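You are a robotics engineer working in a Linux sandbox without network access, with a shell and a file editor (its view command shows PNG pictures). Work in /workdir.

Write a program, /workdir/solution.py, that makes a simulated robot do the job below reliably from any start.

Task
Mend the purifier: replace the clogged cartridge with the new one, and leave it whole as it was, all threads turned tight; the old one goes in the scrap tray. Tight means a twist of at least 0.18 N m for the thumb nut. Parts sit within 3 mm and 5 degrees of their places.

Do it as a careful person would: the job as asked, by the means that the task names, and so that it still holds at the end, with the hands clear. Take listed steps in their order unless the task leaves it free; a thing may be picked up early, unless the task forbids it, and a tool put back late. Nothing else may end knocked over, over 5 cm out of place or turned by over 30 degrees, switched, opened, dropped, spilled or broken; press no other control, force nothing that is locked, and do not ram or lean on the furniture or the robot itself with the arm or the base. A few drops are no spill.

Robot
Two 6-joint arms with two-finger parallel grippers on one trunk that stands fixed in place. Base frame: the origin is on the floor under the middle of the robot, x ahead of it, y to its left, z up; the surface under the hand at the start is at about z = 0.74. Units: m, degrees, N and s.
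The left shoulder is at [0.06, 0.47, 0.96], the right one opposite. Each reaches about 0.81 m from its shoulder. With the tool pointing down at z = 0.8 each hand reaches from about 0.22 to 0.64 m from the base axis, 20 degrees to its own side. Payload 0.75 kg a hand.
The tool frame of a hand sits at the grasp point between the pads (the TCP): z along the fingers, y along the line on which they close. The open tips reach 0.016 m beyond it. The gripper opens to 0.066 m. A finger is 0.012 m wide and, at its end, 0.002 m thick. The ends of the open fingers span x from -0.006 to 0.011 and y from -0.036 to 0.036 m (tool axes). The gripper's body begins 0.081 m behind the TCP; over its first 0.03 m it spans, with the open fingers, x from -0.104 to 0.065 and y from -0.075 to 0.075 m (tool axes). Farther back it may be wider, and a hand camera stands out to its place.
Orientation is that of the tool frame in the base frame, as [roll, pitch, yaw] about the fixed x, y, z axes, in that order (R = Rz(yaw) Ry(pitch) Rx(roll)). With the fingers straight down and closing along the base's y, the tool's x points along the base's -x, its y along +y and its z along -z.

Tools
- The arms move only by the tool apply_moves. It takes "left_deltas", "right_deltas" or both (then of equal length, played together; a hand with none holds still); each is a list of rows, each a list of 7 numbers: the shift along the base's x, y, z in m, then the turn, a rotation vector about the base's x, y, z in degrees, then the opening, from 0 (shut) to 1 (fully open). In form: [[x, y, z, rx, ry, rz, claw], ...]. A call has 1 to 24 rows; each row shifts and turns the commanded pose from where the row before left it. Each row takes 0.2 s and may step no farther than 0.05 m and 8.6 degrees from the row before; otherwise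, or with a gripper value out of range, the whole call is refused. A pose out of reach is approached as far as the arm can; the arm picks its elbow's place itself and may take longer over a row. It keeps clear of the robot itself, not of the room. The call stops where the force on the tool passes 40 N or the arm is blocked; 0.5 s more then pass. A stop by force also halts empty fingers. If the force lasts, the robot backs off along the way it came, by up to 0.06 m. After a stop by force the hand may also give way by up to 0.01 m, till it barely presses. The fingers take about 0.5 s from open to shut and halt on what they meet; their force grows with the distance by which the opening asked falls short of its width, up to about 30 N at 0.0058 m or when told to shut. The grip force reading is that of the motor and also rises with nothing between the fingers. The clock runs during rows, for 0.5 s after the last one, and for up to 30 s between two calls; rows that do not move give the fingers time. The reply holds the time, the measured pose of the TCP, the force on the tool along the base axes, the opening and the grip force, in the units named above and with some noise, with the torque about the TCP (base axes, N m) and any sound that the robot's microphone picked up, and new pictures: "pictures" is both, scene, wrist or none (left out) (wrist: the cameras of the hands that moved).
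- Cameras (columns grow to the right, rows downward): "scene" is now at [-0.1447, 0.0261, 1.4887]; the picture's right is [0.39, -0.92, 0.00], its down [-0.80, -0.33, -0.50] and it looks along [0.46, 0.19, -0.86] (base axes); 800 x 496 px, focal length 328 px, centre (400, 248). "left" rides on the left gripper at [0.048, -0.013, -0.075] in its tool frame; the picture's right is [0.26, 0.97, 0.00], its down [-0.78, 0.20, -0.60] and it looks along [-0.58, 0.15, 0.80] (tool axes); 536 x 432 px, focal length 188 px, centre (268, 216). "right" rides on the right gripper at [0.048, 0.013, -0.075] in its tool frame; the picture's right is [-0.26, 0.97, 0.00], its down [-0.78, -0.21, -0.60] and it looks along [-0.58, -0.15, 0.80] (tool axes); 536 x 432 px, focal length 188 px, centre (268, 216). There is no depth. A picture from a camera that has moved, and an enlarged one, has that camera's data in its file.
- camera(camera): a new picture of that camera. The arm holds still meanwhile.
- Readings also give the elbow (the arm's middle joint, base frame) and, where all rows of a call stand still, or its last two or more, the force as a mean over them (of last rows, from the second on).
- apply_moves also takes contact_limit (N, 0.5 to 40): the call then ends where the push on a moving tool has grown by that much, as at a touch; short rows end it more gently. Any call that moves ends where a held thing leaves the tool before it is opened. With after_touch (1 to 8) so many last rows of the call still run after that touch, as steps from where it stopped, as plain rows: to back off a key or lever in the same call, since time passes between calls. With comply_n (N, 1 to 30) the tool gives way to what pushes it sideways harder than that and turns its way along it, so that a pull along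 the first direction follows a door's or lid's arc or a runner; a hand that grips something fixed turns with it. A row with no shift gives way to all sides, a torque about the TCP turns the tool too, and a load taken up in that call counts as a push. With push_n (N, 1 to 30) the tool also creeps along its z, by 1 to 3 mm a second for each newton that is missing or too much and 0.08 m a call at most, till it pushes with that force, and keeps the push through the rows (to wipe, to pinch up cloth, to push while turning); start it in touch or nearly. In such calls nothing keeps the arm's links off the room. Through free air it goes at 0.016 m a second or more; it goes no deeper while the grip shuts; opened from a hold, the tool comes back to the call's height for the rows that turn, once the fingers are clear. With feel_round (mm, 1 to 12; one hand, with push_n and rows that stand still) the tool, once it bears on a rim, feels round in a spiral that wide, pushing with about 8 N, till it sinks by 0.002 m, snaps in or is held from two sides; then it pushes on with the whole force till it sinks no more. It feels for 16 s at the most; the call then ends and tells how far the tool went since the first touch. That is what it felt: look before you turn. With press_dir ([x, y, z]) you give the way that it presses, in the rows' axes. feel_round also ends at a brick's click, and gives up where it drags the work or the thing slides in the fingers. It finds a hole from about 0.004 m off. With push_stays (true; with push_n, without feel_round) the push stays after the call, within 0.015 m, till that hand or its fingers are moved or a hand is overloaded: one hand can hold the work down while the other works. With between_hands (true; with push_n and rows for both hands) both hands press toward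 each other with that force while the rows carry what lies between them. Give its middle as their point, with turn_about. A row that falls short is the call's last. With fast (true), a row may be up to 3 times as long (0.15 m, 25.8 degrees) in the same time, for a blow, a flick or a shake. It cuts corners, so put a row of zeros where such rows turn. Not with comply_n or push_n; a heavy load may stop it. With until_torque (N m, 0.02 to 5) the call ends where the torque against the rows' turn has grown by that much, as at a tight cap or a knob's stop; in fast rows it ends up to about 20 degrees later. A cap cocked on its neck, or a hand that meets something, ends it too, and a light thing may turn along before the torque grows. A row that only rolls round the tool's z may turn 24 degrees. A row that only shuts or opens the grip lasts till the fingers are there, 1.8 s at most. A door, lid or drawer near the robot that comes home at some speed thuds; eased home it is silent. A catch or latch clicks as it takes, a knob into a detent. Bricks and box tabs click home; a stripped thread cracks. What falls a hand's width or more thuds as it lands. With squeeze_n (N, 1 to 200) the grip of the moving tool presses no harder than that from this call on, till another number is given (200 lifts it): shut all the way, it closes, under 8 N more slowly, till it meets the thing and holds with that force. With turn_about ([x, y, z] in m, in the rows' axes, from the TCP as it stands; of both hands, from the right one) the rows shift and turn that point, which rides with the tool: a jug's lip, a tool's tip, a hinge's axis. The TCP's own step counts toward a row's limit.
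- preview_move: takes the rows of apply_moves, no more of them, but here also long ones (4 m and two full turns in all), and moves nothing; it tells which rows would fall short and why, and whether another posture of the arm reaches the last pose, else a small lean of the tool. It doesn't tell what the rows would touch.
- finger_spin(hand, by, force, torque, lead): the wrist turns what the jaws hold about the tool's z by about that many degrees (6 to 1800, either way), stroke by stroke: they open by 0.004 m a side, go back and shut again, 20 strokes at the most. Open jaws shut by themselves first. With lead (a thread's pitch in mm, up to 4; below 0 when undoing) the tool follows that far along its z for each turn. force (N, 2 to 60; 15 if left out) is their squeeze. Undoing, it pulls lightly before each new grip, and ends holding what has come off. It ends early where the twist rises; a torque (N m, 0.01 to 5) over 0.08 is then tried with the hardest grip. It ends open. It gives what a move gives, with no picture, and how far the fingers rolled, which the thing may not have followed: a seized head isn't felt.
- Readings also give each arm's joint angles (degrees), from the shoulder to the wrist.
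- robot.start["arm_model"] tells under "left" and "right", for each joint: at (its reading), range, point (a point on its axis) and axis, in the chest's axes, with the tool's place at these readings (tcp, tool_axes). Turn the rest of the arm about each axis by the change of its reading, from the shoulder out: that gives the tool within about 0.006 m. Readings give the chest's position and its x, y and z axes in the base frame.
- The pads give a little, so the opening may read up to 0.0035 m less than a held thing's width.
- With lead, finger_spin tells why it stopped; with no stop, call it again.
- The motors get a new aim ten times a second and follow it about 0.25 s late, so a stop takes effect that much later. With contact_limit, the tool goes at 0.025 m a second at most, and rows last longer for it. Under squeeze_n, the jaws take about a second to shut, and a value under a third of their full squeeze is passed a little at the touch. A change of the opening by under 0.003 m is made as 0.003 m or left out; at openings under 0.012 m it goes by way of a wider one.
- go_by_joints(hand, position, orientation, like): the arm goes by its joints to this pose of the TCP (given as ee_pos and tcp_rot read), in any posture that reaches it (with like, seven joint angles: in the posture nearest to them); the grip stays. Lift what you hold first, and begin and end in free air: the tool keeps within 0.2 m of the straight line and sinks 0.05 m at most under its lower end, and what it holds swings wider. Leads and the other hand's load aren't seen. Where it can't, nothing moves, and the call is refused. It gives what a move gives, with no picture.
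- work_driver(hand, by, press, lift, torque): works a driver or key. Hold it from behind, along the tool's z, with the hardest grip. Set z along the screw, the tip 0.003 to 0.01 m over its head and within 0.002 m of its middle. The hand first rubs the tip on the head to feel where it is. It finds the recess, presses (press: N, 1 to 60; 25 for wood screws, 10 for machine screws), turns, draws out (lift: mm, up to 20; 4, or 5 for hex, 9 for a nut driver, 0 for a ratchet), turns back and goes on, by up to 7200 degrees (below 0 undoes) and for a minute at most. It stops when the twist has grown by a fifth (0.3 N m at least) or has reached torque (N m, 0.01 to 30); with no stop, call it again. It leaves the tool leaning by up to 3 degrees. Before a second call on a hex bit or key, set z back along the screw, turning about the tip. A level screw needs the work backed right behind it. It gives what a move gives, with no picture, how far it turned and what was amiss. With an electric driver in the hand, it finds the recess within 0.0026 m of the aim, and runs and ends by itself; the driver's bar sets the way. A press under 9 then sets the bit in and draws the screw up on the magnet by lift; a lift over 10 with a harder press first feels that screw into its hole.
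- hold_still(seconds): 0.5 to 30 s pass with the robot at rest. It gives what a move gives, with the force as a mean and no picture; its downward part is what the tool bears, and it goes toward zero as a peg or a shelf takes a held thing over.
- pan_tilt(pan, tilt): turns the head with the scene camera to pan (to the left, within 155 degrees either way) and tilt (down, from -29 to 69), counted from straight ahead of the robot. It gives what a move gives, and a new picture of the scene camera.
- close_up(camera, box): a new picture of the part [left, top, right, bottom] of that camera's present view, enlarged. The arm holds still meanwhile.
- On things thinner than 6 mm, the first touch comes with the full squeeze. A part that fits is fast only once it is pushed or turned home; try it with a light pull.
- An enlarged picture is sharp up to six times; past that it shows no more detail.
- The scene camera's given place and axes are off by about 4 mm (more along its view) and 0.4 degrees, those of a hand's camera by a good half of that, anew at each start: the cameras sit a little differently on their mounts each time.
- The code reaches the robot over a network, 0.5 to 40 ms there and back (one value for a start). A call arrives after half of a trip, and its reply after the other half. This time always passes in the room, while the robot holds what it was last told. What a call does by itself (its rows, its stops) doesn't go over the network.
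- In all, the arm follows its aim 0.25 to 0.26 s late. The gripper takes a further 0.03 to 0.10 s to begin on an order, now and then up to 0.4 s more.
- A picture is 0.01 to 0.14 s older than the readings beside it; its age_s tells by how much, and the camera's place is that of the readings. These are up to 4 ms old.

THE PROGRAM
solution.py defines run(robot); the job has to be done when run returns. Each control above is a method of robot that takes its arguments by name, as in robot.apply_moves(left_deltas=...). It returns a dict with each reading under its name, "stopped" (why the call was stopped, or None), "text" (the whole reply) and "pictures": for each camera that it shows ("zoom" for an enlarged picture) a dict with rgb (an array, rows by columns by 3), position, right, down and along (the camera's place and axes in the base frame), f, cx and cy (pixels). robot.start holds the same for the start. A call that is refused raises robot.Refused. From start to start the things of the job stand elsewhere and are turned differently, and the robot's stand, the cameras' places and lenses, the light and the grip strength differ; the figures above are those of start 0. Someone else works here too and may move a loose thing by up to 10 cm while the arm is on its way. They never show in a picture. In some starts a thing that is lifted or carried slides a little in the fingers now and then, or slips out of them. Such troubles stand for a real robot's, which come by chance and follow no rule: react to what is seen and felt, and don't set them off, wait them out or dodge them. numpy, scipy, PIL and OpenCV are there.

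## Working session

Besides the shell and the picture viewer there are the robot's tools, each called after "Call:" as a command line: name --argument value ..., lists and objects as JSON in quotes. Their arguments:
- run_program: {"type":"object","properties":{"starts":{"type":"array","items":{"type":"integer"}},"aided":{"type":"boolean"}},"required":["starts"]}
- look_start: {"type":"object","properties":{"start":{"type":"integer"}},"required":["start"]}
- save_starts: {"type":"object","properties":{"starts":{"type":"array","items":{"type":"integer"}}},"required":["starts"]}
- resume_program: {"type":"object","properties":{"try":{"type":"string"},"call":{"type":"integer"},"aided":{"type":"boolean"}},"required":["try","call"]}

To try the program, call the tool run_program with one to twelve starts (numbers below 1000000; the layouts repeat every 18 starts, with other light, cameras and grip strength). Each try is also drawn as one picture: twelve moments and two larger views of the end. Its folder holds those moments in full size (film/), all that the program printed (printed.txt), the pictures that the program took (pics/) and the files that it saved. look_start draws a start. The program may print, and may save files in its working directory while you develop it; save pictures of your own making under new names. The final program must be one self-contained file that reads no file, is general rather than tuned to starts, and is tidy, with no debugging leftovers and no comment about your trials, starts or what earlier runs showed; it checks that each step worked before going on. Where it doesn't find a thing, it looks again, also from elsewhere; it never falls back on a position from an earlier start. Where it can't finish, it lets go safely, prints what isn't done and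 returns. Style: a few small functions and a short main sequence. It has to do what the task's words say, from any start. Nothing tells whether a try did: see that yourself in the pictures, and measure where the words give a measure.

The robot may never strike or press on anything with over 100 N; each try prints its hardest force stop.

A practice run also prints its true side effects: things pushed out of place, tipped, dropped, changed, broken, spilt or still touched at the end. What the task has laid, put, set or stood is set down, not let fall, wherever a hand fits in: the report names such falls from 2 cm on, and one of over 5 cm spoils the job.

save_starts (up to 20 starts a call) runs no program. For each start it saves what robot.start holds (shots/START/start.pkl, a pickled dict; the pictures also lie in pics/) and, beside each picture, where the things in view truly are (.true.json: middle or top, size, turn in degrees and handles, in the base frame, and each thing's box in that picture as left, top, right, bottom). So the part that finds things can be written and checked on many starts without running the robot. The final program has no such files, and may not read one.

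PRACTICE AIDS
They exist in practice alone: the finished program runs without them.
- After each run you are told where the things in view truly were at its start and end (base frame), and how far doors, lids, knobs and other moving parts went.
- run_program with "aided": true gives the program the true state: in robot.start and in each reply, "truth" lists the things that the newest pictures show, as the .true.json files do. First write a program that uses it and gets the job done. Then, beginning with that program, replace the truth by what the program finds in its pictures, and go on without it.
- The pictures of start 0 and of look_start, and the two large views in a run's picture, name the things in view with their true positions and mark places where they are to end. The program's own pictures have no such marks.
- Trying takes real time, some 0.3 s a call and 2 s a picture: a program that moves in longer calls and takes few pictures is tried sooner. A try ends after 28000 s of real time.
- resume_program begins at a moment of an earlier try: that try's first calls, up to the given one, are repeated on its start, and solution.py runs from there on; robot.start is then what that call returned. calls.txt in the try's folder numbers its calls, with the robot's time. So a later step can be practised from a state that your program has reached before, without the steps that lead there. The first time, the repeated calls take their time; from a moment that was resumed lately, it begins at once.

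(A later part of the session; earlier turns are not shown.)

Call:
run_program --starts '[720,721,722,723,724,725,726,727,728,729,730,731]'

```text
start 720: the program ran to its end; ended at 864 s after 686 calls; force stops 0; side effects: none; picture: runs/040_start720/film.png
truly, at the start (base frame, m): purifier base middle [0.506, 0.182, 0.811], turned -75.0 degrees; carbon block middle [0.504, 0.189, 0.849], turned -75.0 degrees; clear housing middle [0.504, 0.189, 0.812], turned -75.0 degrees; housing lid middle [0.504, 0.189, 0.864], turned -75.0 degrees; new cartridge middle [0.442, 0.328, 0.78], turned 44.0 degrees; thumb nut middle [0.504, 0.189, 0.879], turned -75.0 degrees; clogged cartridge middle [0.504, 0.189, 0.8], turned -75.0 degrees; filter scrap top [0.411, -0.176, 0.744], turned -96.0 degrees; scrap tray middle [0.411, -0.176, 0.755], turned -96.0 degrees; parts board middle [0.41, 0.337, 0.752], turned -91.0 degrees; leaflet middle [0.608, -0.157, 0.873], turned -90.0 degrees
truly, at the end (base frame, m): purifier base middle [0.507, 0.182, 0.811], turned -75.0 degrees; carbon block middle [0.505, 0.189, 0.849], turned -74.0 degrees; clear housing middle [0.504, 0.188, 0.812], turned -74.0 degrees; housing lid middle [0.504, 0.189, 0.864], turned -74.0 degrees; new cartridge middle [0.504, 0.189, 0.8], turned 47.0 degrees; thumb nut middle [0.505, 0.189, 0.879], turned -52.0 degrees; clogged cartridge middle [0.412, -0.179, 0.774], turned 156.0 degrees; filter scrap top [0.411, -0.176, 0.744], turned -96.0 degrees; parts board middle [0.41, 0.337, 0.752], turned -91.0 degrees; scrap tray middle [0.411, -0.176, 0.755], turned -96.0 degrees

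start 721: the program ran to its end; ended at 995 s after 787 calls; force stops 0; side effects: none; picture: runs/040_start721/film.png
truly, at the start (base frame, m): purifier base middle [0.352, 0.033, 0.811], turned -126.0 degrees; centring ring middle [0.356, 0.039, 0.766], turned -126.0 degrees; centring ring middle [0.356, 0.039, 0.834], turned -126.0 degrees; carbon block middle [0.356, 0.039, 0.849], turned -126.0 degrees; clear housing middle [0.356, 0.039, 0.812], turned -126.0 degrees; housing lid middle [0.356, 0.039, 0.864], turned -126.0 degrees; new cartridge middle [0.416, 0.297, 0.759], turned 4.0 degrees; thumb nut middle [0.356, 0.039, 0.879], turned -126.0 degrees; clogged cartridge middle [0.356, 0.039, 0.8], turned -126.0 degrees; filter scrap top [0.379, -0.326, 0.744], turned -71.0 degrees; leaflet middle [0.623, -0.235, 0.873], turned -94.0 degrees; scrap tray middle [0.379, -0.326, 0.755], turned -71.0 degrees; parts board middle [0.407, 0.195, 0.752], turned -91.0 degrees
truly, at the end (base frame, m): purifier base middle [0.349, 0.032, 0.811], turned -129.0 degrees; centring ring middle [0.354, 0.038, 0.766], turned -129.0 degrees; centring ring middle [0.354, 0.038, 0.834], turned -129.0 degrees; carbon block middle [0.355, 0.038, 0.849], turned -130.0 degrees; clear housing middle [0.354, 0.037, 0.812], turned -129.0 degrees; housing lid middle [0.355, 0.038, 0.864], turned -130.0 degrees; new cartridge middle [0.355, 0.037, 0.8], turned -44.0 degrees; thumb nut middle [0.354, 0.038, 0.879], turned -103.0 degrees; clogged cartridge middle [0.381, -0.33, 0.774], turned -176.0 degrees; filter scrap top [0.379, -0.326, 0.744], turned -71.0 degrees; scrap tray middle [0.379, -0.326, 0.755], turned -71.0 degrees; parts board middle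 [0.407, 0.195, 0.752], turned -91.0 degrees; leaflet middle [0.623, -0.235, 0.873], turned -94.0 degrees

start 722: the program ran to its end; ended at 937 s after 732 calls; force stops 0; side effects: none; picture: runs/040_start722/film.png
truly, at the start (base frame, m): purifier base middle [0.378, -0.032, 0.811], turned -63.0 degrees; centring ring middle [0.375, -0.025, 0.766], turned -63.0 degrees; centring ring middle [0.375, -0.025, 0.834], turned -63.0 degrees; carbon block middle [0.375, -0.025, 0.849], turned -63.0 degrees; clear housing middle [0.375, -0.025, 0.812], turned -63.0 degrees; housing lid middle [0.375, -0.025, 0.864], turned -63.0 degrees; new cartridge middle [0.476, 0.297, 0.78], turned 63.0 degrees; thumb nut middle [0.375, -0.025, 0.879], turned -63.0 degrees; clogged cartridge middle [0.375, -0.025, 0.8], turned -63.0 degrees; filter scrap top [0.415, -0.267, 0.744], turned -92.0 degrees; scrap tray middle [0.415, -0.267, 0.755], turned -92.0 degrees; leaflet middle [0.661, -0.204, 0.873], turned -83.0 degrees; parts board middle [0.501, 0.253, 0.752], turned -122.0 degrees
truly, at the end (base frame, m): purifier base middle [0.378, -0.032, 0.811], turned -63.0 degrees; centring ring middle [0.375, -0.025, 0.766], turned -63.0 degrees; centring ring middle [0.374, -0.025, 0.834], turned -62.0 degrees; carbon block middle [0.373, -0.025, 0.849], turned -65.0 degrees; clear housing middle [0.374, -0.024, 0.812], turned -64.0 degrees; housing lid middle [0.374, -0.024, 0.864], turned -64.0 degrees; new cartridge middle [0.374, -0.024, 0.8], turned 16.0 degrees; thumb nut middle [0.374, -0.025, 0.879], turned -52.0 degrees; clogged cartridge middle [0.413, -0.269, 0.774], turned -58.0 degrees; filter scrap top [0.415, -0.267, 0.744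], turned -92.0 degrees; scrap tray middle [0.415, -0.267, 0.755], turned -92.0 degrees; parts board middle [0.501, 0.253, 0.752], turned -122.0 degrees

start 723: the program ran to its end; ended at 852 s after 656 calls; force stops 0; side effects: none; picture: runs/040_start723/film.png
truly, at the start (base frame, m): purifier base middle [0.336, 0.028, 0.811], turned -55.0 degrees; centring ring middle [0.331, 0.035, 0.766], turned -55.0 degrees; centring ring middle [0.331, 0.035, 0.834], turned -55.0 degrees; carbon block middle [0.331, 0.035, 0.849], turned -55.0 degrees; clear housing middle [0.331, 0.035, 0.812], turned -55.0 degrees; housing lid middle [0.331, 0.035, 0.864], turned -55.0 degrees; new cartridge middle [0.32, 0.219, 0.78], turned 138.0 degrees; thumb nut middle [0.331, 0.035, 0.879], turned -55.0 degrees; clogged cartridge middle [0.331, 0.035, 0.8], turned -55.0 degrees; filter scrap top [0.347, -0.356, 0.744], turned -66.0 degrees; parts board middle [0.36, 0.2, 0.752], turned -73.0 degrees; scrap tray middle [0.347, -0.356, 0.755], turned -66.0 degrees; leaflet middle [0.573, -0.287, 0.873], turned -97.0 degrees
truly, at the end (base frame, m): purifier base middle [0.335, 0.028, 0.811], turned -55.0 degrees; centring ring middle [0.331, 0.035, 0.766], turned -55.0 degrees; centring ring middle [0.332, 0.034, 0.834], turned -55.0 degrees; carbon block middle [0.332, 0.035, 0.849], turned -54.0 degrees; clear housing middle [0.331, 0.034, 0.812], turned 5.0 degrees; housing lid middle [0.331, 0.034, 0.864], turned 4.0 degrees; new cartridge middle [0.331, 0.035, 0.8], turned -116.0 degrees; thumb nut middle [0.331, 0.035, 0.879], turned -46.0 degrees; clogged cartridge middle [0.352, -0.358, 0.774], turned 168.0 degrees; filter scrap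 top [0.347, -0.356, 0.744], turned -66.0 degrees; scrap tray middle [0.347, -0.356, 0.755], turned -66.0 degrees; parts board middle [0.36, 0.2, 0.752], turned -73.0 degrees; leaflet middle [0.573, -0.287, 0.873], turned -97.0 degrees

start 724: the program ran to its end; ended at 996 s after 771 calls; force stops 0; side effects: none; picture: runs/040_start724/film.png
truly, at the start (base frame, m): purifier base middle [0.479, 0.078, 0.811], turned -138.0 degrees; centring ring middle [0.485, 0.083, 0.766], turned -138.0 degrees; centring ring middle [0.485, 0.083, 0.834], turned -138.0 degrees; carbon block middle [0.485, 0.083, 0.849], turned -138.0 degrees; clear housing middle [0.485, 0.083, 0.812], turned -138.0 degrees; housing lid middle [0.485, 0.083, 0.864], turned -138.0 degrees; new cartridge middle [0.512, 0.219, 0.759], turned 82.0 degrees; thumb nut middle [0.485, 0.083, 0.879], turned -138.0 degrees; clogged cartridge middle [0.485, 0.083, 0.8], turned -138.0 degrees; filter scrap top [0.375, -0.314, 0.744], turned -70.0 degrees; parts board middle [0.408, 0.25, 0.752], turned -90.0 degrees; scrap tray middle [0.375, -0.314, 0.755], turned -70.0 degrees; leaflet middle [0.625, -0.253, 0.873], turned -82.0 degrees
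truly, at the end (base frame, m): purifier base middle [0.48, 0.088, 0.811], turned -126.0 degrees; centring ring middle [0.483, 0.094, 0.766], turned -125.0 degrees; centring ring middle [0.484, 0.094, 0.834], turned -126.0 degrees; carbon block middle [0.484, 0.094, 0.849], turned -126.0 degrees; clear housing middle [0.484, 0.094, 0.812], turned -130.0 degrees; housing lid middle [0.484, 0.094, 0.864], turned -167.0 degrees; new cartridge middle [0.484, 0.094, 0.8], turned -101.0 degrees; thumb nut middle [0.484, 0.094, 0.879], turned -175.0 degrees; clogged cartridge middle [0.382, -0.318, 0.774], turned -174.0 degrees; filter scrap top [0.375, -0.314, 0.744], turned -70.0 degrees; scrap tray middle [0.375, -0.314, 0.755], turned -70.0 degrees; parts board middle [0.408, 0.25, 0.752], turned -90.0 degrees; leaflet middle [0.625, -0.253, 0.873], turned -82.0 degrees

start 725: the program ran to its end; ended at 860 s after 674 calls; force stops 0; side effects: none; picture: runs/040_start725/film.png
truly, at the start (base frame, m): purifier base middle [0.358, 0.121, 0.811], turned -131.0 degrees; centring ring middle [0.363, 0.127, 0.766], turned -131.0 degrees; centring ring middle [0.363, 0.127, 0.834], turned -131.0 degrees; carbon block middle [0.363, 0.127, 0.849], turned -131.0 degrees; clear housing middle [0.363, 0.127, 0.812], turned -131.0 degrees; housing lid middle [0.363, 0.127, 0.864], turned -131.0 degrees; new cartridge middle [0.459, 0.324, 0.78], turned 142.0 degrees; thumb nut middle [0.363, 0.127, 0.879], turned -131.0 degrees; clogged cartridge middle [0.363, 0.127, 0.8], turned -131.0 degrees; filter scrap top [0.375, -0.232, 0.744], turned -96.0 degrees; scrap tray middle [0.375, -0.232, 0.755], turned -96.0 degrees; leaflet middle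 [0.591, -0.189, 0.873], turned -86.0 degrees; parts board middle [0.408, 0.291, 0.752], turned -103.0 degrees
truly, at the end (base frame, m): purifier base middle [0.358, 0.121, 0.811], turned -131.0 degrees; centring ring middle [0.364, 0.126, 0.766], turned -131.0 degrees; centring ring middle [0.364, 0.126, 0.834], turned -131.0 degrees; carbon block middle [0.363, 0.126, 0.849], turned -144.0 degrees; clear housing middle [0.363, 0.126, 0.812], turned -135.0 degrees; housing lid middle [0.362, 0.126, 0.864], turned -133.0 degrees; new cartridge middle [0.364, 0.126, 0.8], turned 99.0 degrees; thumb nut middle [0.363, 0.126, 0.879], turned -125.0 degrees; clogged cartridge middle [0.379, -0.23, 0.774], turned -170.0 degrees; filter scrap top [0.375, -0.232, 0.744], turned -96.0 degrees; scrap tray middle [0.375, -0.232, 0.755], turned -96.0 degrees; parts board middle [0.408, 0.291, 0.752], turned -103.0 degrees; leaflet middle [0.591, -0.189, 0.873], turned -86.0 degrees

start 726: the program ran to its end; ended at 1233 s after 947 calls; force stops 0; side effects: none; picture: runs/040_start726/film.png
truly, at the start (base frame, m): purifier base middle [0.413, -0.058, 0.811], turned -92.0 degrees; centring ring middle [0.413, -0.051, 0.834], turned -92.0 degrees; carbon block middle [0.413, -0.051, 0.849], turned -92.0 degrees; clear housing middle [0.413, -0.051, 0.812], turned -92.0 degrees; housing lid middle [0.413, -0.051, 0.864], turned -92.0 degrees; new cartridge middle [0.498, 0.174, 0.759], turned -50.0 degrees; thumb nut middle [0.413, -0.051, 0.879], turned -92.0 degrees; clogged cartridge middle [0.413, -0.051, 0.8], turned -92.0 degrees; filter scrap top [0.375, -0.411, 0.744], turned -85.0 degrees; parts board middle [0.419, 0.102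, 0.752], turned -56.0 degrees; leaflet middle [0.61, -0.274, 0.873], turned -93.0 degrees; scrap tray middle [0.375, -0.411, 0.755], turned -85.0 degrees
truly, at the end (base frame, m): purifier base middle [0.414, -0.058, 0.811], turned -92.0 degrees; centring ring middle [0.415, -0.05, 0.834], turned -92.0 degrees; carbon block middle [0.415, -0.05, 0.849], turned 127.0 degrees; clear housing middle [0.415, -0.05, 0.812], turned -93.0 degrees; housing lid middle [0.415, -0.05, 0.864], turned -94.0 degrees; new cartridge middle [0.415, -0.05, 0.8], turned 65.0 degrees; thumb nut middle [0.414, -0.05, 0.879], turned -129.0 degrees; clogged cartridge middle [0.366, -0.403, 0.774], turned -69.0 degrees; filter scrap top [0.375, -0.411, 0.744], turned -85.0 degrees; scrap tray middle [0.375, -0.411, 0.755], turned -85.0 degrees; leaflet middle [0.61, -0.274, 0.873], turned -93.0 degrees; parts board middle [0.419, 0.102, 0.752], turned -56.0 degrees
Mishap: the carbon block slipped out of the fingers
Mishap: the thumb nut does not take the thread as it is held

start 727: the program ran to its end; ended at 866 s after 675 calls; force stops 0; side effects: none; picture: runs/040_start727/film.png
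truly, at the start (base frame, m): purifier base middle [0.398, 0.077, 0.811], turned -118.0 degrees; centring ring middle [0.401, 0.084, 0.766], turned -118.0 degrees; centring ring middle [0.401, 0.084, 0.834], turned -118.0 degrees; carbon block middle [0.401, 0.084, 0.849], turned -118.0 degrees; clear housing middle [0.401, 0.084, 0.812], turned -118.0 degrees; housing lid middle [0.401, 0.084, 0.864], turned -118.0 degrees; new cartridge middle [0.453, 0.271, 0.78], turned 61.0 degrees; thumb nut middle [0.401, 0.084, 0.879], turned -118.0 degrees; clogged cartridge middle [0.401, 0.084, 0.8], turned -118.0 degrees; filter scrap top [0.459, -0.314, 0.744], turned -91.0 degrees; parts board middle [0.485, 0.251, 0.752], turned -79.0 degrees; scrap tray middle [0.459, -0.314, 0.755], turned -91.0 degrees; leaflet middle [0.646, -0.208, 0.873], turned -92.0 degrees
truly, at the end (base frame, m): purifier base middle [0.398, 0.077, 0.811], turned -118.0 degrees; centring ring middle [0.402, 0.084, 0.766], turned -119.0 degrees; centring ring middle [0.402, 0.083, 0.834], turned -118.0 degrees; carbon block middle [0.401, 0.083, 0.849], turned -118.0 degrees; clear housing middle [0.401, 0.083, 0.812], turned -118.0 degrees; housing lid middle [0.401, 0.083, 0.864], turned -119.0 degrees; new cartridge middle [0.402, 0.083, 0.8], turned 39.0 degrees; thumb nut middle [0.401, 0.083, 0.879], turned -125.0 degrees; clogged cartridge middle [0.457, -0.312, 0.774], turned -178.0 degrees; filter scrap top [0.459, -0.314, 0.744], turned -91.0 degrees; scrap tray middle [0.459, -0.314, 0.755], turned -91.0 degrees; parts board middle [0.484, 0.251, 0.752], turned -79.0 degrees

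start 728: the program ran to its end; ended at 1010 s after 760 calls; force stops 0; side effects: none; picture: runs/040_start728/film.png
truly, at the start (base frame, m): purifier base middle [0.424, 0.094, 0.811], turned -24.0 degrees; centring ring middle [0.417, 0.097, 0.766], turned -24.0 degrees; centring ring middle [0.417, 0.097, 0.834], turned -24.0 degrees; carbon block middle [0.417, 0.097, 0.849], turned -24.0 degrees; clear housing middle [0.417, 0.097, 0.812], turned -24.0 degrees; housing lid middle [0.417, 0.097, 0.864], turned -24.0 degrees; new cartridge middle [0.403, 0.359, 0.759], turned 173.0 degrees; thumb nut middle [0.417, 0.097, 0.879], turned -24.0 degrees; clogged cartridge middle [0.417, 0.097, 0.8], turned -24.0 degrees; filter scrap top [0.339, -0.302, 0.744], turned -83.0 degrees; leaflet middle [0.545, -0.222, 0.873], turned -88.0 degrees; scrap tray middle [0.339, -0.302, 0.755], turned -83.0 degrees; parts board middle [0.373, 0.253, 0.752], turned -90.0 degrees
truly, at the end (base frame, m): purifier base middle [0.424, 0.093, 0.811], turned -24.0 degrees; centring ring middle [0.417, 0.097, 0.766], turned -24.0 degrees; centring ring middle [0.417, 0.096, 0.834], turned -25.0 degrees; carbon block middle [0.418, 0.096, 0.849], turned 156.0 degrees; clear housing middle [0.416, 0.097, 0.812], turned -26.0 degrees; housing lid middle [0.417, 0.097, 0.864], turned -27.0 degrees; new cartridge middle [0.418, 0.095, 0.8], turned -1.0 degrees; thumb nut middle [0.417, 0.096, 0.879], turned -4.0 degrees; clogged cartridge middle [0.335, -0.298, 0.774], turned 15.0 degrees; filter scrap top [0.339, -0.302, 0.744], turned -83.0 degrees; scrap tray middle [0.339, -0.302, 0.755], turned -83.0 degrees; parts board middle [0.373, 0.253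, 0.752], turned -90.0 degrees; leaflet middle [0.545, -0.222, 0.873], turned -88.0 degrees

start 729: the program ran to its end; ended at 962 s after 720 calls; force stops 0; side effects: none; picture: runs/040_start729/film.png
truly, at the start (base frame, m): purifier base middle [0.426, -0.132, 0.811], turned -139.0 degrees; centring ring middle [0.432, -0.127, 0.766], turned -139.0 degrees; centring ring middle [0.432, -0.127, 0.834], turned -139.0 degrees; carbon block middle [0.432, -0.127, 0.849], turned -139.0 degrees; clear housing middle [0.432, -0.127, 0.812], turned -139.0 degrees; housing lid middle [0.432, -0.127, 0.864], turned -139.0 degrees; new cartridge middle [0.428, 0.143, 0.78], turned -37.0 degrees; thumb nut middle [0.432, -0.127, 0.879], turned -139.0 degrees; clogged cartridge middle [0.432, -0.127, 0.8], turned -139.0 degrees; filter scrap top [0.443, -0.374, 0.744], turned -98.0 degrees; parts board middle [0.477, 0.137, 0.752], turned -110.0 degrees; scrap tray middle [0.443, -0.374, 0.755], turned -98.0 degrees; leaflet middle [0.659, -0.264, 0.873], turned -94.0 degrees
truly, at the end (base frame, m): purifier base middle [0.426, -0.131, 0.811], turned -139.0 degrees; centring ring middle [0.432, -0.126, 0.766], turned -139.0 degrees; centring ring middle [0.432, -0.126, 0.834], turned -139.0 degrees; carbon block middle [0.432, -0.126, 0.849], turned -139.0 degrees; clear housing middle [0.431, -0.126, 0.812], turned -139.0 degrees; housing lid middle [0.432, -0.126, 0.864], turned -139.0 degrees; new cartridge middle [0.432, -0.126, 0.8], turned -173.0 degrees; thumb nut middle [0.432, -0.126, 0.879], turned -125.0 degrees; clogged cartridge middle [0.445, -0.378, 0.774], turned 133.0 degrees; filter scrap top [0.443, -0.374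, 0.744], turned -98.0 degrees; scrap tray middle [0.443, -0.374, 0.755], turned -98.0 degrees; parts board middle [0.477, 0.137, 0.752], turned -110.0 degrees

start 730: the program ran to its end; ended at 886 s after 673 calls; force stops 0; side effects: none; picture: runs/040_start730/film.png
truly, at the start (base frame, m): purifier base middle [0.474, 0.122, 0.811], turned -113.0 degrees; centring ring middle [0.477, 0.129, 0.834], turned -113.0 degrees; carbon block middle [0.477, 0.129, 0.849], turned -113.0 degrees; clear housing middle [0.477, 0.129, 0.812], turned -113.0 degrees; housing lid middle [0.477, 0.129, 0.864], turned -113.0 degrees; new cartridge middle [0.386, 0.312, 0.78], turned -8.0 degrees; thumb nut middle [0.477, 0.129, 0.879], turned -113.0 degrees; clogged cartridge middle [0.477, 0.129, 0.8], turned -113.0 degrees; filter scrap top [0.328, -0.251, 0.744], turned -75.0 degrees; parts board middle [0.364, 0.284, 0.752], turned -89.0 degrees; leaflet middle [0.56, -0.196, 0.873], turned -93.0 degrees; scrap tray middle [0.328, -0.251, 0.755], turned -75.0 degrees
truly, at the end (base frame, m): purifier base middle [0.474, 0.122, 0.811], turned -113.0 degrees; centring ring middle [0.477, 0.128, 0.766], turned -113.0 degrees; centring ring middle [0.476, 0.128, 0.834], turned -114.0 degrees; carbon block middle [0.477, 0.129, 0.849], turned -114.0 degrees; clear housing middle [0.476, 0.128, 0.812], turned -113.0 degrees; housing lid middle [0.476, 0.129, 0.864], turned -114.0 degrees; new cartridge middle [0.477, 0.128, 0.8], turned -23.0 degrees; thumb nut middle [0.477, 0.129, 0.879], turned -92.0 degrees; clogged cartridge middle [0.328, -0.251, 0.774], turned -156.0 degrees; filter scrap top [0.328, -0.25, 0.744], turned -75.0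 degrees; parts board middle [0.364, 0.284, 0.752], turned -89.0 degrees; scrap tray middle [0.328, -0.25, 0.755], turned -75.0 degrees; leaflet middle [0.56, -0.196, 0.873], turned -93.0 degrees

start 731: the program ran to its end; ended at 870 s after 670 calls; force stops 0; side effects: none; picture: runs/040_start731/film.png
truly, at the start (base frame, m): purifier base middle [0.354, 0.022, 0.811], turned -75.0 degrees; centring ring middle [0.352, 0.029, 0.834], turned -75.0 degrees; carbon block middle [0.352, 0.029, 0.849], turned -75.0 degrees; clear housing middle [0.352, 0.029, 0.812], turned -75.0 degrees; housing lid middle [0.352, 0.029, 0.864], turned -75.0 degrees; new cartridge middle [0.4, 0.278, 0.78], turned -64.0 degrees; thumb nut middle [0.352, 0.029, 0.879], turned -75.0 degrees; clogged cartridge middle [0.352, 0.029, 0.8], turned -75.0 degrees; filter scrap top [0.341, -0.286, 0.744], turned -102.0 degrees; parts board middle [0.372, 0.25, 0.752], turned -98.0 degrees; scrap tray middle [0.341, -0.286, 0.755], turned -102.0 degrees; leaflet middle [0.552, -0.209, 0.873], turned -91.0 degrees
truly, at the end (base frame, m): purifier base middle [0.354, 0.021, 0.811], turned -76.0 degrees; centring ring middle [0.353, 0.028, 0.766], turned -76.0 degrees; centring ring middle [0.352, 0.029, 0.834], turned -76.0 degrees; carbon block middle [0.352, 0.029, 0.849], turned -75.0 degrees; clear housing middle [0.352, 0.029, 0.812], turned -76.0 degrees; housing lid middle [0.352, 0.029, 0.864], turned -77.0 degrees; new cartridge middle [0.353, 0.028, 0.8], turned -46.0 degrees; thumb nut middle [0.352, 0.029, 0.879], turned -73.0 degrees; clogged cartridge middle [0.336, -0.291, 0.774], turned 170.0 degrees; filter scrap top [0.341, -0.286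, 0.744], turned -102.0 degrees; scrap tray middle [0.341, -0.286, 0.755], turned -102.0 degrees; parts board middle [0.372, 0.25, 0.752], turned -98.0 degrees; leaflet middle [0.552, -0.209, 0.873], turned -91.0 degrees
```

View /workdir/runs/040_start726/film.png

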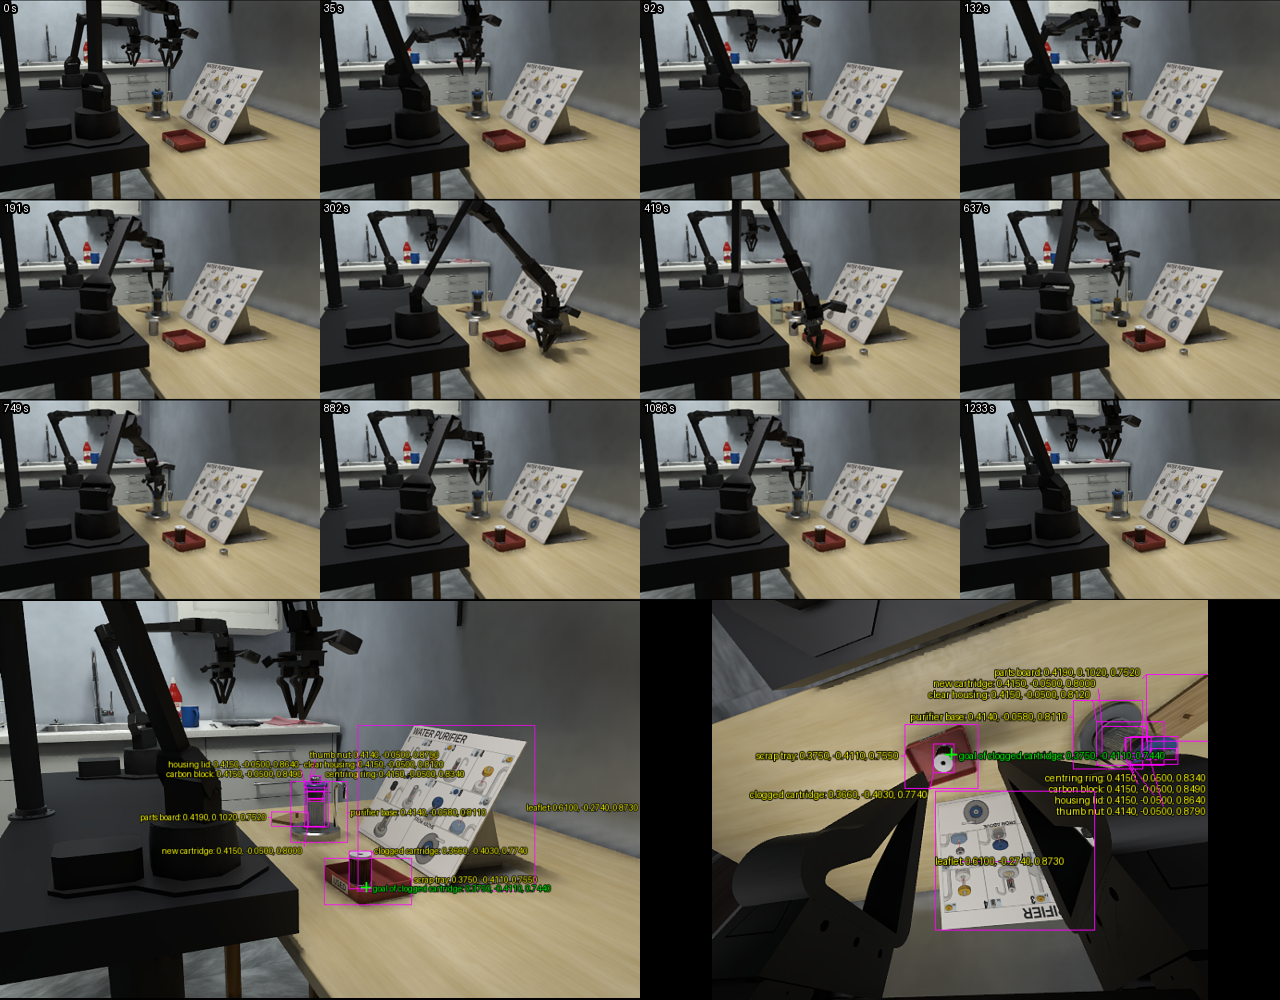

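```bash
cd /workdir && python - <<'E'
import glob,cv2,numpy as np
ims=[]
for n in range(720,732):
    fs=sorted(glob.glob(f'runs/040_start{n}/pics/*_zoom.png'),key=lambda f:int(f.split('/')[-1].split('_')[0]))
    im=cv2.resize(cv2.imread(fs[-2]),(402,324)); cv2.putText(im,str(n),(5,25),0,0.8,(0,255,255),2); ims.append(im)
cv2.imwrite('dev/ends.png',np.vstack([np.hstack(ims[i:i+4]) for i in range(0,12,4)]))
fs=sorted(glob.glob('runs/040_start720/pics/*_zoom.png'),key=lambda f:int(f.split('/')[-1].split('_')[0]))
ims=[]
for f in fs[-40:-16:2]:
    im=cv2.resize(cv2.imread(f),(402,324)); cv2.putText(im,f.split('/')[-1][:3],(5,25),0,0.8,(0,255,255),2); ims.append(im)
cv2.imwrite('dev/r720.png',np.vstack([np.hstack(ims[i:i+4]) for i in range(0,12,4)]))
E
```

```text
(no output)
```

View /workdir/dev/r720.png

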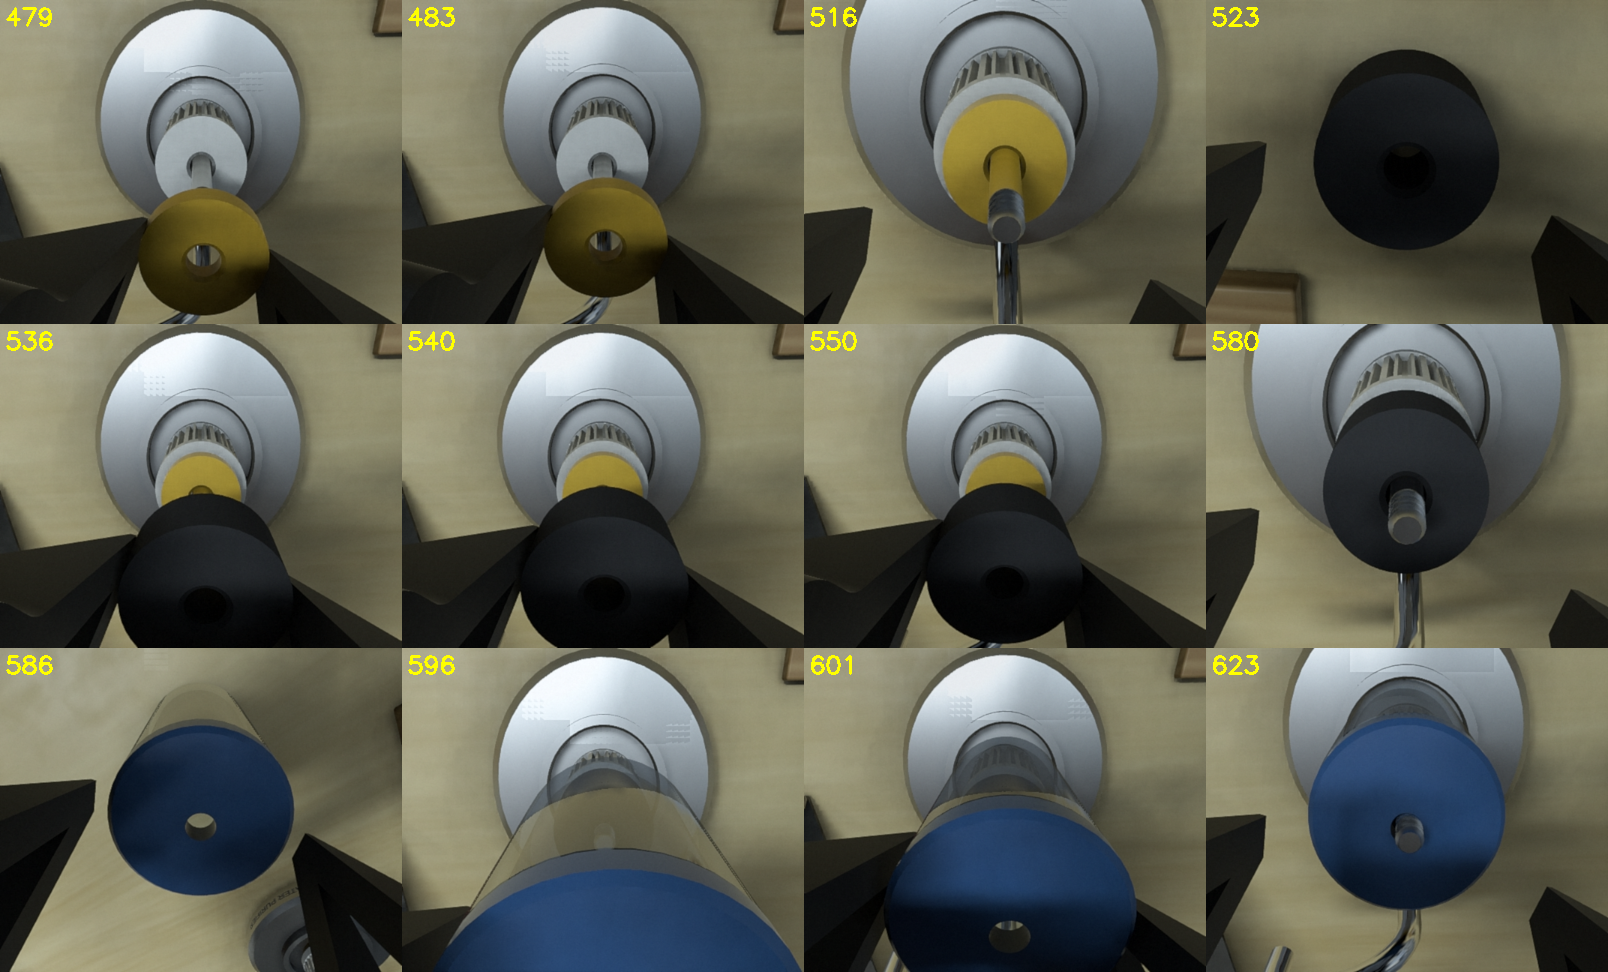

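Call:
run_program --starts '[732,733,734,735,736,737]'

```text
start 732: the program ran to its end; ended at 399 s after 356 calls; force stops 3, the hardest at 43 N; side effects: none; picture: runs/041_start732/film.png
truly, at the start (base frame, m): purifier base middle [0.363, 0.015, 0.811], turned -75.0 degrees; centring ring middle [0.361, 0.022, 0.766], turned -75.0 degrees; centring ring middle [0.361, 0.022, 0.834], turned -75.0 degrees; carbon block middle [0.361, 0.022, 0.849], turned -75.0 degrees; clear housing middle [0.361, 0.022, 0.812], turned -75.0 degrees; housing lid middle [0.361, 0.022, 0.864], turned -75.0 degrees; new cartridge middle [0.394, 0.259, 0.78], turned -158.0 degrees; thumb nut middle [0.361, 0.022, 0.879], turned -75.0 degrees; clogged cartridge middle [0.361, 0.022, 0.8], turned -75.0 degrees; filter scrap top [0.344, -0.234, 0.744], turned -124.0 degrees; parts board middle [0.412, 0.3, 0.752], turned -95.0 degrees; scrap tray middle [0.344, -0.234, 0.755], turned -124.0 degrees; leaflet middle [0.619, -0.182, 0.873], turned -81.0 degrees
truly, at the end (base frame, m): purifier base middle [0.363, 0.015, 0.811], turned -75.0 degrees; centring ring middle [0.361, 0.022, 0.766], turned -75.0 degrees; centring ring middle [0.361, 0.022, 0.834], turned -75.0 degrees; carbon block middle [0.361, 0.022, 0.849], turned -75.0 degrees; clear housing middle [0.452, 0.208, 0.769], turned -124.0 degrees; housing lid middle [0.533, 0.153, 0.748], turned -171.0 degrees; new cartridge middle [0.393, 0.264, 0.78], turned -156.0 degrees; thumb nut middle [0.312, 0.29, 0.747], turned -171.0 degrees; clogged cartridge middle [0.361, 0.022, 0.8], turned -75.0 degrees; filter scrap top [0.344, -0.234, 0.744], turned -124.0 degrees; scrap tray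 middle [0.344, -0.234, 0.755], turned -124.0 degrees; parts board middle [0.409, 0.305, 0.752], turned -93.0 degrees; leaflet middle [0.619, -0.182, 0.873], turned -81.0 degrees
Mishap: the housing slipped out from under its lid
Mishap: the left arm was stopped: stopped in row 6 (left hand): the force on the tool passed its limit at 40 N (the readings are from after the stop); the commanded pose is now the measured one
Mishap: the left arm was stopped: stopped in row 6 (left hand): the force on the tool passed its limit at 40 N (the readings are from after the stop); the commanded pose is now the measured one
Mishap: the left arm was stopped: stopped in row 7 (left hand): the force on the tool passed its limit at 43 N (the readings are from after the stop); the commanded pose is now the measured one
Mishap: the lid does not stand where it was put
Mishap: the housing is nowhere to be seen
Mishap: the housing is nowhere to be seen
Not done: take the housing off; take the carbon block off; take the centring ring off; put the clogged cartridge in the scrap tray; put the new cartridge on; put the centring ring on; put the carbon block on; put the housing on; put the lid on; start the thumb nut on its thread; turn the thumb nut tight

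start 733: the program ran to its end; ended at 914 s after 692 calls; force stops 0; side effects: none; picture: runs/041_start733/film.png
truly, at the start (base frame, m): purifier base middle [0.316, 0.005, 0.811], turned -58.0 degrees; centring ring middle [0.312, 0.011, 0.766], turned -58.0 degrees; centring ring middle [0.312, 0.011, 0.834], turned -58.0 degrees; carbon block middle [0.312, 0.011, 0.849], turned -58.0 degrees; clear housing middle [0.312, 0.011, 0.812], turned -58.0 degrees; housing lid middle [0.312, 0.011, 0.864], turned -58.0 degrees; new cartridge middle [0.393, 0.24, 0.78], turned 104.0 degrees; thumb nut middle [0.312, 0.011, 0.879], turned -58.0 degrees; clogged cartridge middle [0.312, 0.011, 0.8], turned -58.0 degrees; filter scrap top [0.408, -0.315, 0.744], turned -84.0 degrees; parts board middle [0.421, 0.227, 0.752], turned -97.0 degrees; leaflet middle [0.587, -0.181, 0.873], turned -91.0 degrees; scrap tray middle [0.408, -0.315, 0.755], turned -84.0 degrees
truly, at the end (base frame, m): purifier base middle [0.316, 0.005, 0.811], turned -58.0 degrees; centring ring middle [0.312, 0.011, 0.766], turned -58.0 degrees; centring ring middle [0.312, 0.011, 0.834], turned -57.0 degrees; carbon block middle [0.313, 0.011, 0.849], turned -58.0 degrees; clear housing middle [0.311, 0.011, 0.812], turned -57.0 degrees; housing lid middle [0.311, 0.011, 0.864], turned -58.0 degrees; new cartridge middle [0.312, 0.011, 0.8], turned 152.0 degrees; thumb nut middle [0.312, 0.011, 0.879], turned -47.0 degrees; clogged cartridge middle [0.407, -0.321, 0.774], turned -171.0 degrees; filter scrap top [0.409, -0.315, 0.744], turned -84.0 degrees; scrap tray middle [0.409, -0.315, 0.755], turned -84.0 degrees; parts board middle [0.421, 0.227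, 0.752], turned -97.0 degrees; leaflet middle [0.587, -0.181, 0.873], turned -91.0 degrees

start 734: the program ran to its end; ended at 1106 s after 1029 calls; force stops 0; side effects: none; picture: runs/041_start734/film.png
truly, at the start (base frame, m): purifier base middle [0.354, 0.072, 0.811], turned -55.0 degrees; centring ring middle [0.35, 0.078, 0.766], turned -55.0 degrees; centring ring middle [0.35, 0.078, 0.834], turned -55.0 degrees; carbon block middle [0.35, 0.078, 0.849], turned -55.0 degrees; clear housing middle [0.35, 0.078, 0.812], turned -55.0 degrees; housing lid middle [0.35, 0.078, 0.864], turned -55.0 degrees; new cartridge middle [0.502, 0.281, 0.78], turned -128.0 degrees; thumb nut middle [0.35, 0.078, 0.879], turned -55.0 degrees; clogged cartridge middle [0.35, 0.078, 0.8], turned -55.0 degrees; filter scrap top [0.499, -0.309, 0.744], turned -105.0 degrees; parts board middle [0.484, 0.256, 0.752], turned -109.0 degrees; scrap tray middle [0.499, -0.309, 0.755], turned -105.0 degrees; leaflet middle [0.728, -0.16, 0.873], turned -89.0 degrees
truly, at the end (base frame, m): purifier base middle [0.354, 0.072, 0.811], turned -55.0 degrees; centring ring middle [0.35, 0.078, 0.766], turned -55.0 degrees; centring ring middle [0.35, 0.078, 0.834], turned -70.0 degrees; carbon block middle [0.35, 0.077, 0.849], turned -56.0 degrees; clear housing middle [0.35, 0.078, 0.812], turned -51.0 degrees; housing lid middle [0.349, 0.079, 0.87], turned 4.0 degrees; new cartridge middle [0.35, 0.078, 0.8], turned -99.0 degrees; thumb nut middle [0.35, 0.078, 0.879], turned -47.0 degrees; clogged cartridge middle [0.5, -0.317, 0.774], turned 155.0 degrees; filter scrap top [0.499, -0.309, 0.744], turned -105.0 degrees; parts board middle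 [0.484, 0.256, 0.752], turned -109.0 degrees; scrap tray middle [0.499, -0.309, 0.755], turned -105.0 degrees
Mishap: the housing slipped out of the fingers
Mishap: the lid is nowhere to be seen

start 735: the program ran to its end; ended at 1168 s after 916 calls; force stops 0; side effects: none; picture: runs/041_start735/film.png
truly, at the start (base frame, m): purifier base middle [0.383, 0.022, 0.811], turned -97.0 degrees; centring ring middle [0.384, 0.029, 0.766], turned -97.0 degrees; centring ring middle [0.384, 0.029, 0.834], turned -97.0 degrees; carbon block middle [0.384, 0.029, 0.849], turned -97.0 degrees; clear housing middle [0.384, 0.029, 0.812], turned -97.0 degrees; housing lid middle [0.384, 0.029, 0.864], turned -97.0 degrees; new cartridge middle [0.442, 0.33, 0.759], turned -166.0 degrees; thumb nut middle [0.384, 0.029, 0.879], turned -97.0 degrees; clogged cartridge middle [0.384, 0.029, 0.8], turned -97.0 degrees; filter scrap top [0.438, -0.282, 0.744], turned -98.0 degrees; parts board middle [0.5, 0.217, 0.752], turned -98.0 degrees; scrap tray middle [0.438, -0.282, 0.755], turned -98.0 degrees; leaflet middle [0.703, -0.132, 0.873], turned -85.0 degrees
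truly, at the end (base frame, m): purifier base middle [0.383, 0.022, 0.811], turned -96.0 degrees; centring ring middle [0.385, 0.029, 0.766], turned -96.0 degrees; centring ring middle [0.384, 0.029, 0.834], turned -96.0 degrees; carbon block middle [0.385, 0.028, 0.849], turned -80.0 degrees; clear housing middle [0.384, 0.028, 0.812], turned -96.0 degrees; housing lid middle [0.384, 0.028, 0.864], turned -97.0 degrees; new cartridge middle [0.385, 0.029, 0.8], turned 91.0 degrees; thumb nut middle [0.384, 0.029, 0.879], turned -11.0 degrees; clogged cartridge middle [0.439, -0.281, 0.774], turned 175.0 degrees; filter scrap top [0.438, -0.282, 0.744], turned -98.0 degrees; scrap tray middle [0.438, -0.282, 0.755], turned -98.0 degrees; parts board middle [0.5, 0.217, 0.752], turned -98.0 degrees
Mishap: the new cartridge is not where it was
Mishap: the carbon block slipped out of the fingers
Mishap: the thumb nut slipped out of the fingers

start 736: the program ran to its end; ended at 1001 s after 751 calls; force stops 0; side effects: none; picture: runs/041_start736/film.png
truly, at the start (base frame, m): purifier base middle [0.355, 0.131, 0.811], turned -43.0 degrees; centring ring middle [0.349, 0.136, 0.766], turned -43.0 degrees; centring ring middle [0.349, 0.136, 0.834], turned -43.0 degrees; carbon block middle [0.349, 0.136, 0.849], turned -43.0 degrees; clear housing middle [0.349, 0.136, 0.812], turned -43.0 degrees; housing lid middle [0.349, 0.136, 0.864], turned -43.0 degrees; new cartridge middle [0.393, 0.423, 0.76], turned 4.0 degrees; thumb nut middle [0.349, 0.136, 0.879], turned -43.0 degrees; clogged cartridge middle [0.349, 0.136, 0.8], turned -43.0 degrees; filter scrap top [0.347, -0.173, 0.744], turned -62.0 degrees; parts board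 middle [0.417, 0.318, 0.752], turned -90.0 degrees; scrap tray middle [0.347, -0.173, 0.755], turned -62.0 degrees; leaflet middle [0.622, -0.151, 0.873], turned -89.0 degrees
truly, at the end (base frame, m): purifier base middle [0.355, 0.131, 0.811], turned -43.0 degrees; centring ring middle [0.349, 0.136, 0.766], turned -43.0 degrees; centring ring middle [0.35, 0.136, 0.834], turned -41.0 degrees; carbon block middle [0.35, 0.135, 0.849], turned -42.0 degrees; clear housing middle [0.351, 0.135, 0.812], turned -44.0 degrees; housing lid middle [0.35, 0.136, 0.864], turned -46.0 degrees; new cartridge middle [0.351, 0.136, 0.8], turned -49.0 degrees; thumb nut middle [0.35, 0.136, 0.879], turned -38.0 degrees; clogged cartridge middle [0.348, -0.174, 0.774], turned -155.0 degrees; filter scrap top [0.347, -0.172, 0.744], turned -62.0 degrees; parts board middle [0.417, 0.318, 0.752], turned -90.0 degrees; scrap tray middle [0.347, -0.172, 0.755], turned -62.0 degrees

start 737: the program ran to its end; ended at 866 s after 683 calls; force stops 0; side effects: none; picture: runs/041_start737/film.png
truly, at the start (base frame, m): purifier base middle [0.361, 0.06, 0.811], turned -76.0 degrees; centring ring middle [0.359, 0.067, 0.766], turned -76.0 degrees; centring ring middle [0.359, 0.067, 0.834], turned -76.0 degrees; carbon block middle [0.359, 0.067, 0.849], turned -76.0 degrees; clear housing middle [0.359, 0.067, 0.812], turned -76.0 degrees; housing lid middle [0.359, 0.067, 0.864], turned -76.0 degrees; new cartridge middle [0.401, 0.265, 0.78], turned 110.0 degrees; thumb nut middle [0.359, 0.067, 0.879], turned -76.0 degrees; clogged cartridge middle [0.359, 0.067, 0.8], turned -76.0 degrees; filter scrap top [0.397, -0.268, 0.744], turned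 -112.0 degrees; scrap tray middle [0.397, -0.268, 0.755], turned -112.0 degrees; parts board middle [0.408, 0.3, 0.752], turned -90.0 degrees; leaflet middle [0.608, -0.134, 0.873], turned -90.0 degrees
truly, at the end (base frame, m): purifier base middle [0.361, 0.06, 0.811], turned -76.0 degrees; centring ring middle [0.359, 0.067, 0.766], turned -77.0 degrees; centring ring middle [0.359, 0.067, 0.834], turned -78.0 degrees; carbon block middle [0.359, 0.067, 0.849], turned -78.0 degrees; clear housing middle [0.358, 0.067, 0.812], turned -77.0 degrees; housing lid middle [0.359, 0.068, 0.864], turned -78.0 degrees; new cartridge middle [0.36, 0.067, 0.8], turned 127.0 degrees; thumb nut middle [0.359, 0.067, 0.879], turned -71.0 degrees; clogged cartridge middle [0.394, -0.27, 0.774], turned 160.0 degrees; filter scrap top [0.397, -0.268, 0.744], turned -112.0 degrees; parts board middle [0.408, 0.3, 0.752], turned -90.0 degrees; scrap tray middle [0.397, -0.268, 0.755], turned -112.0 degrees
```

```bash
cd /workdir && cat part1.py part2.py part3.py | diff - solution.py && diff solution.py runs/041_start737/solution.py && echo same; python - <<'E'
import glob,cv2,numpy as np
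def fs(n): return sorted(glob.glob(f'runs/041_start{n}/pics/*.png'),key=lambda f:int(f.split('/')[-1].split('_')[0]))
def t(f,n):
    im=cv2.resize(cv2.imread(f),(402,324)); cv2.putText(im,f"{n}:{f.split('/')[-1].split('_')[0]}",(5,25),0,0.8,(0,255,255),2); return im
a=fs(734); b=[f for f in fs(732) if 185<int(f.split('/')[-1].split('_')[0])<290]
sel=[t(a[i],734) for i in (-34,-31,-29,-27,-24,-21,-19,-2)]+[t(b[i],732) for i in np.linspace(0,len(b)-1,8).astype(int)]
cv2.imwrite('dev/last.png',np.vstack([np.hstack(sel[i:i+4]) for i in range(0,16,4)]))
E
```

```text
same
```

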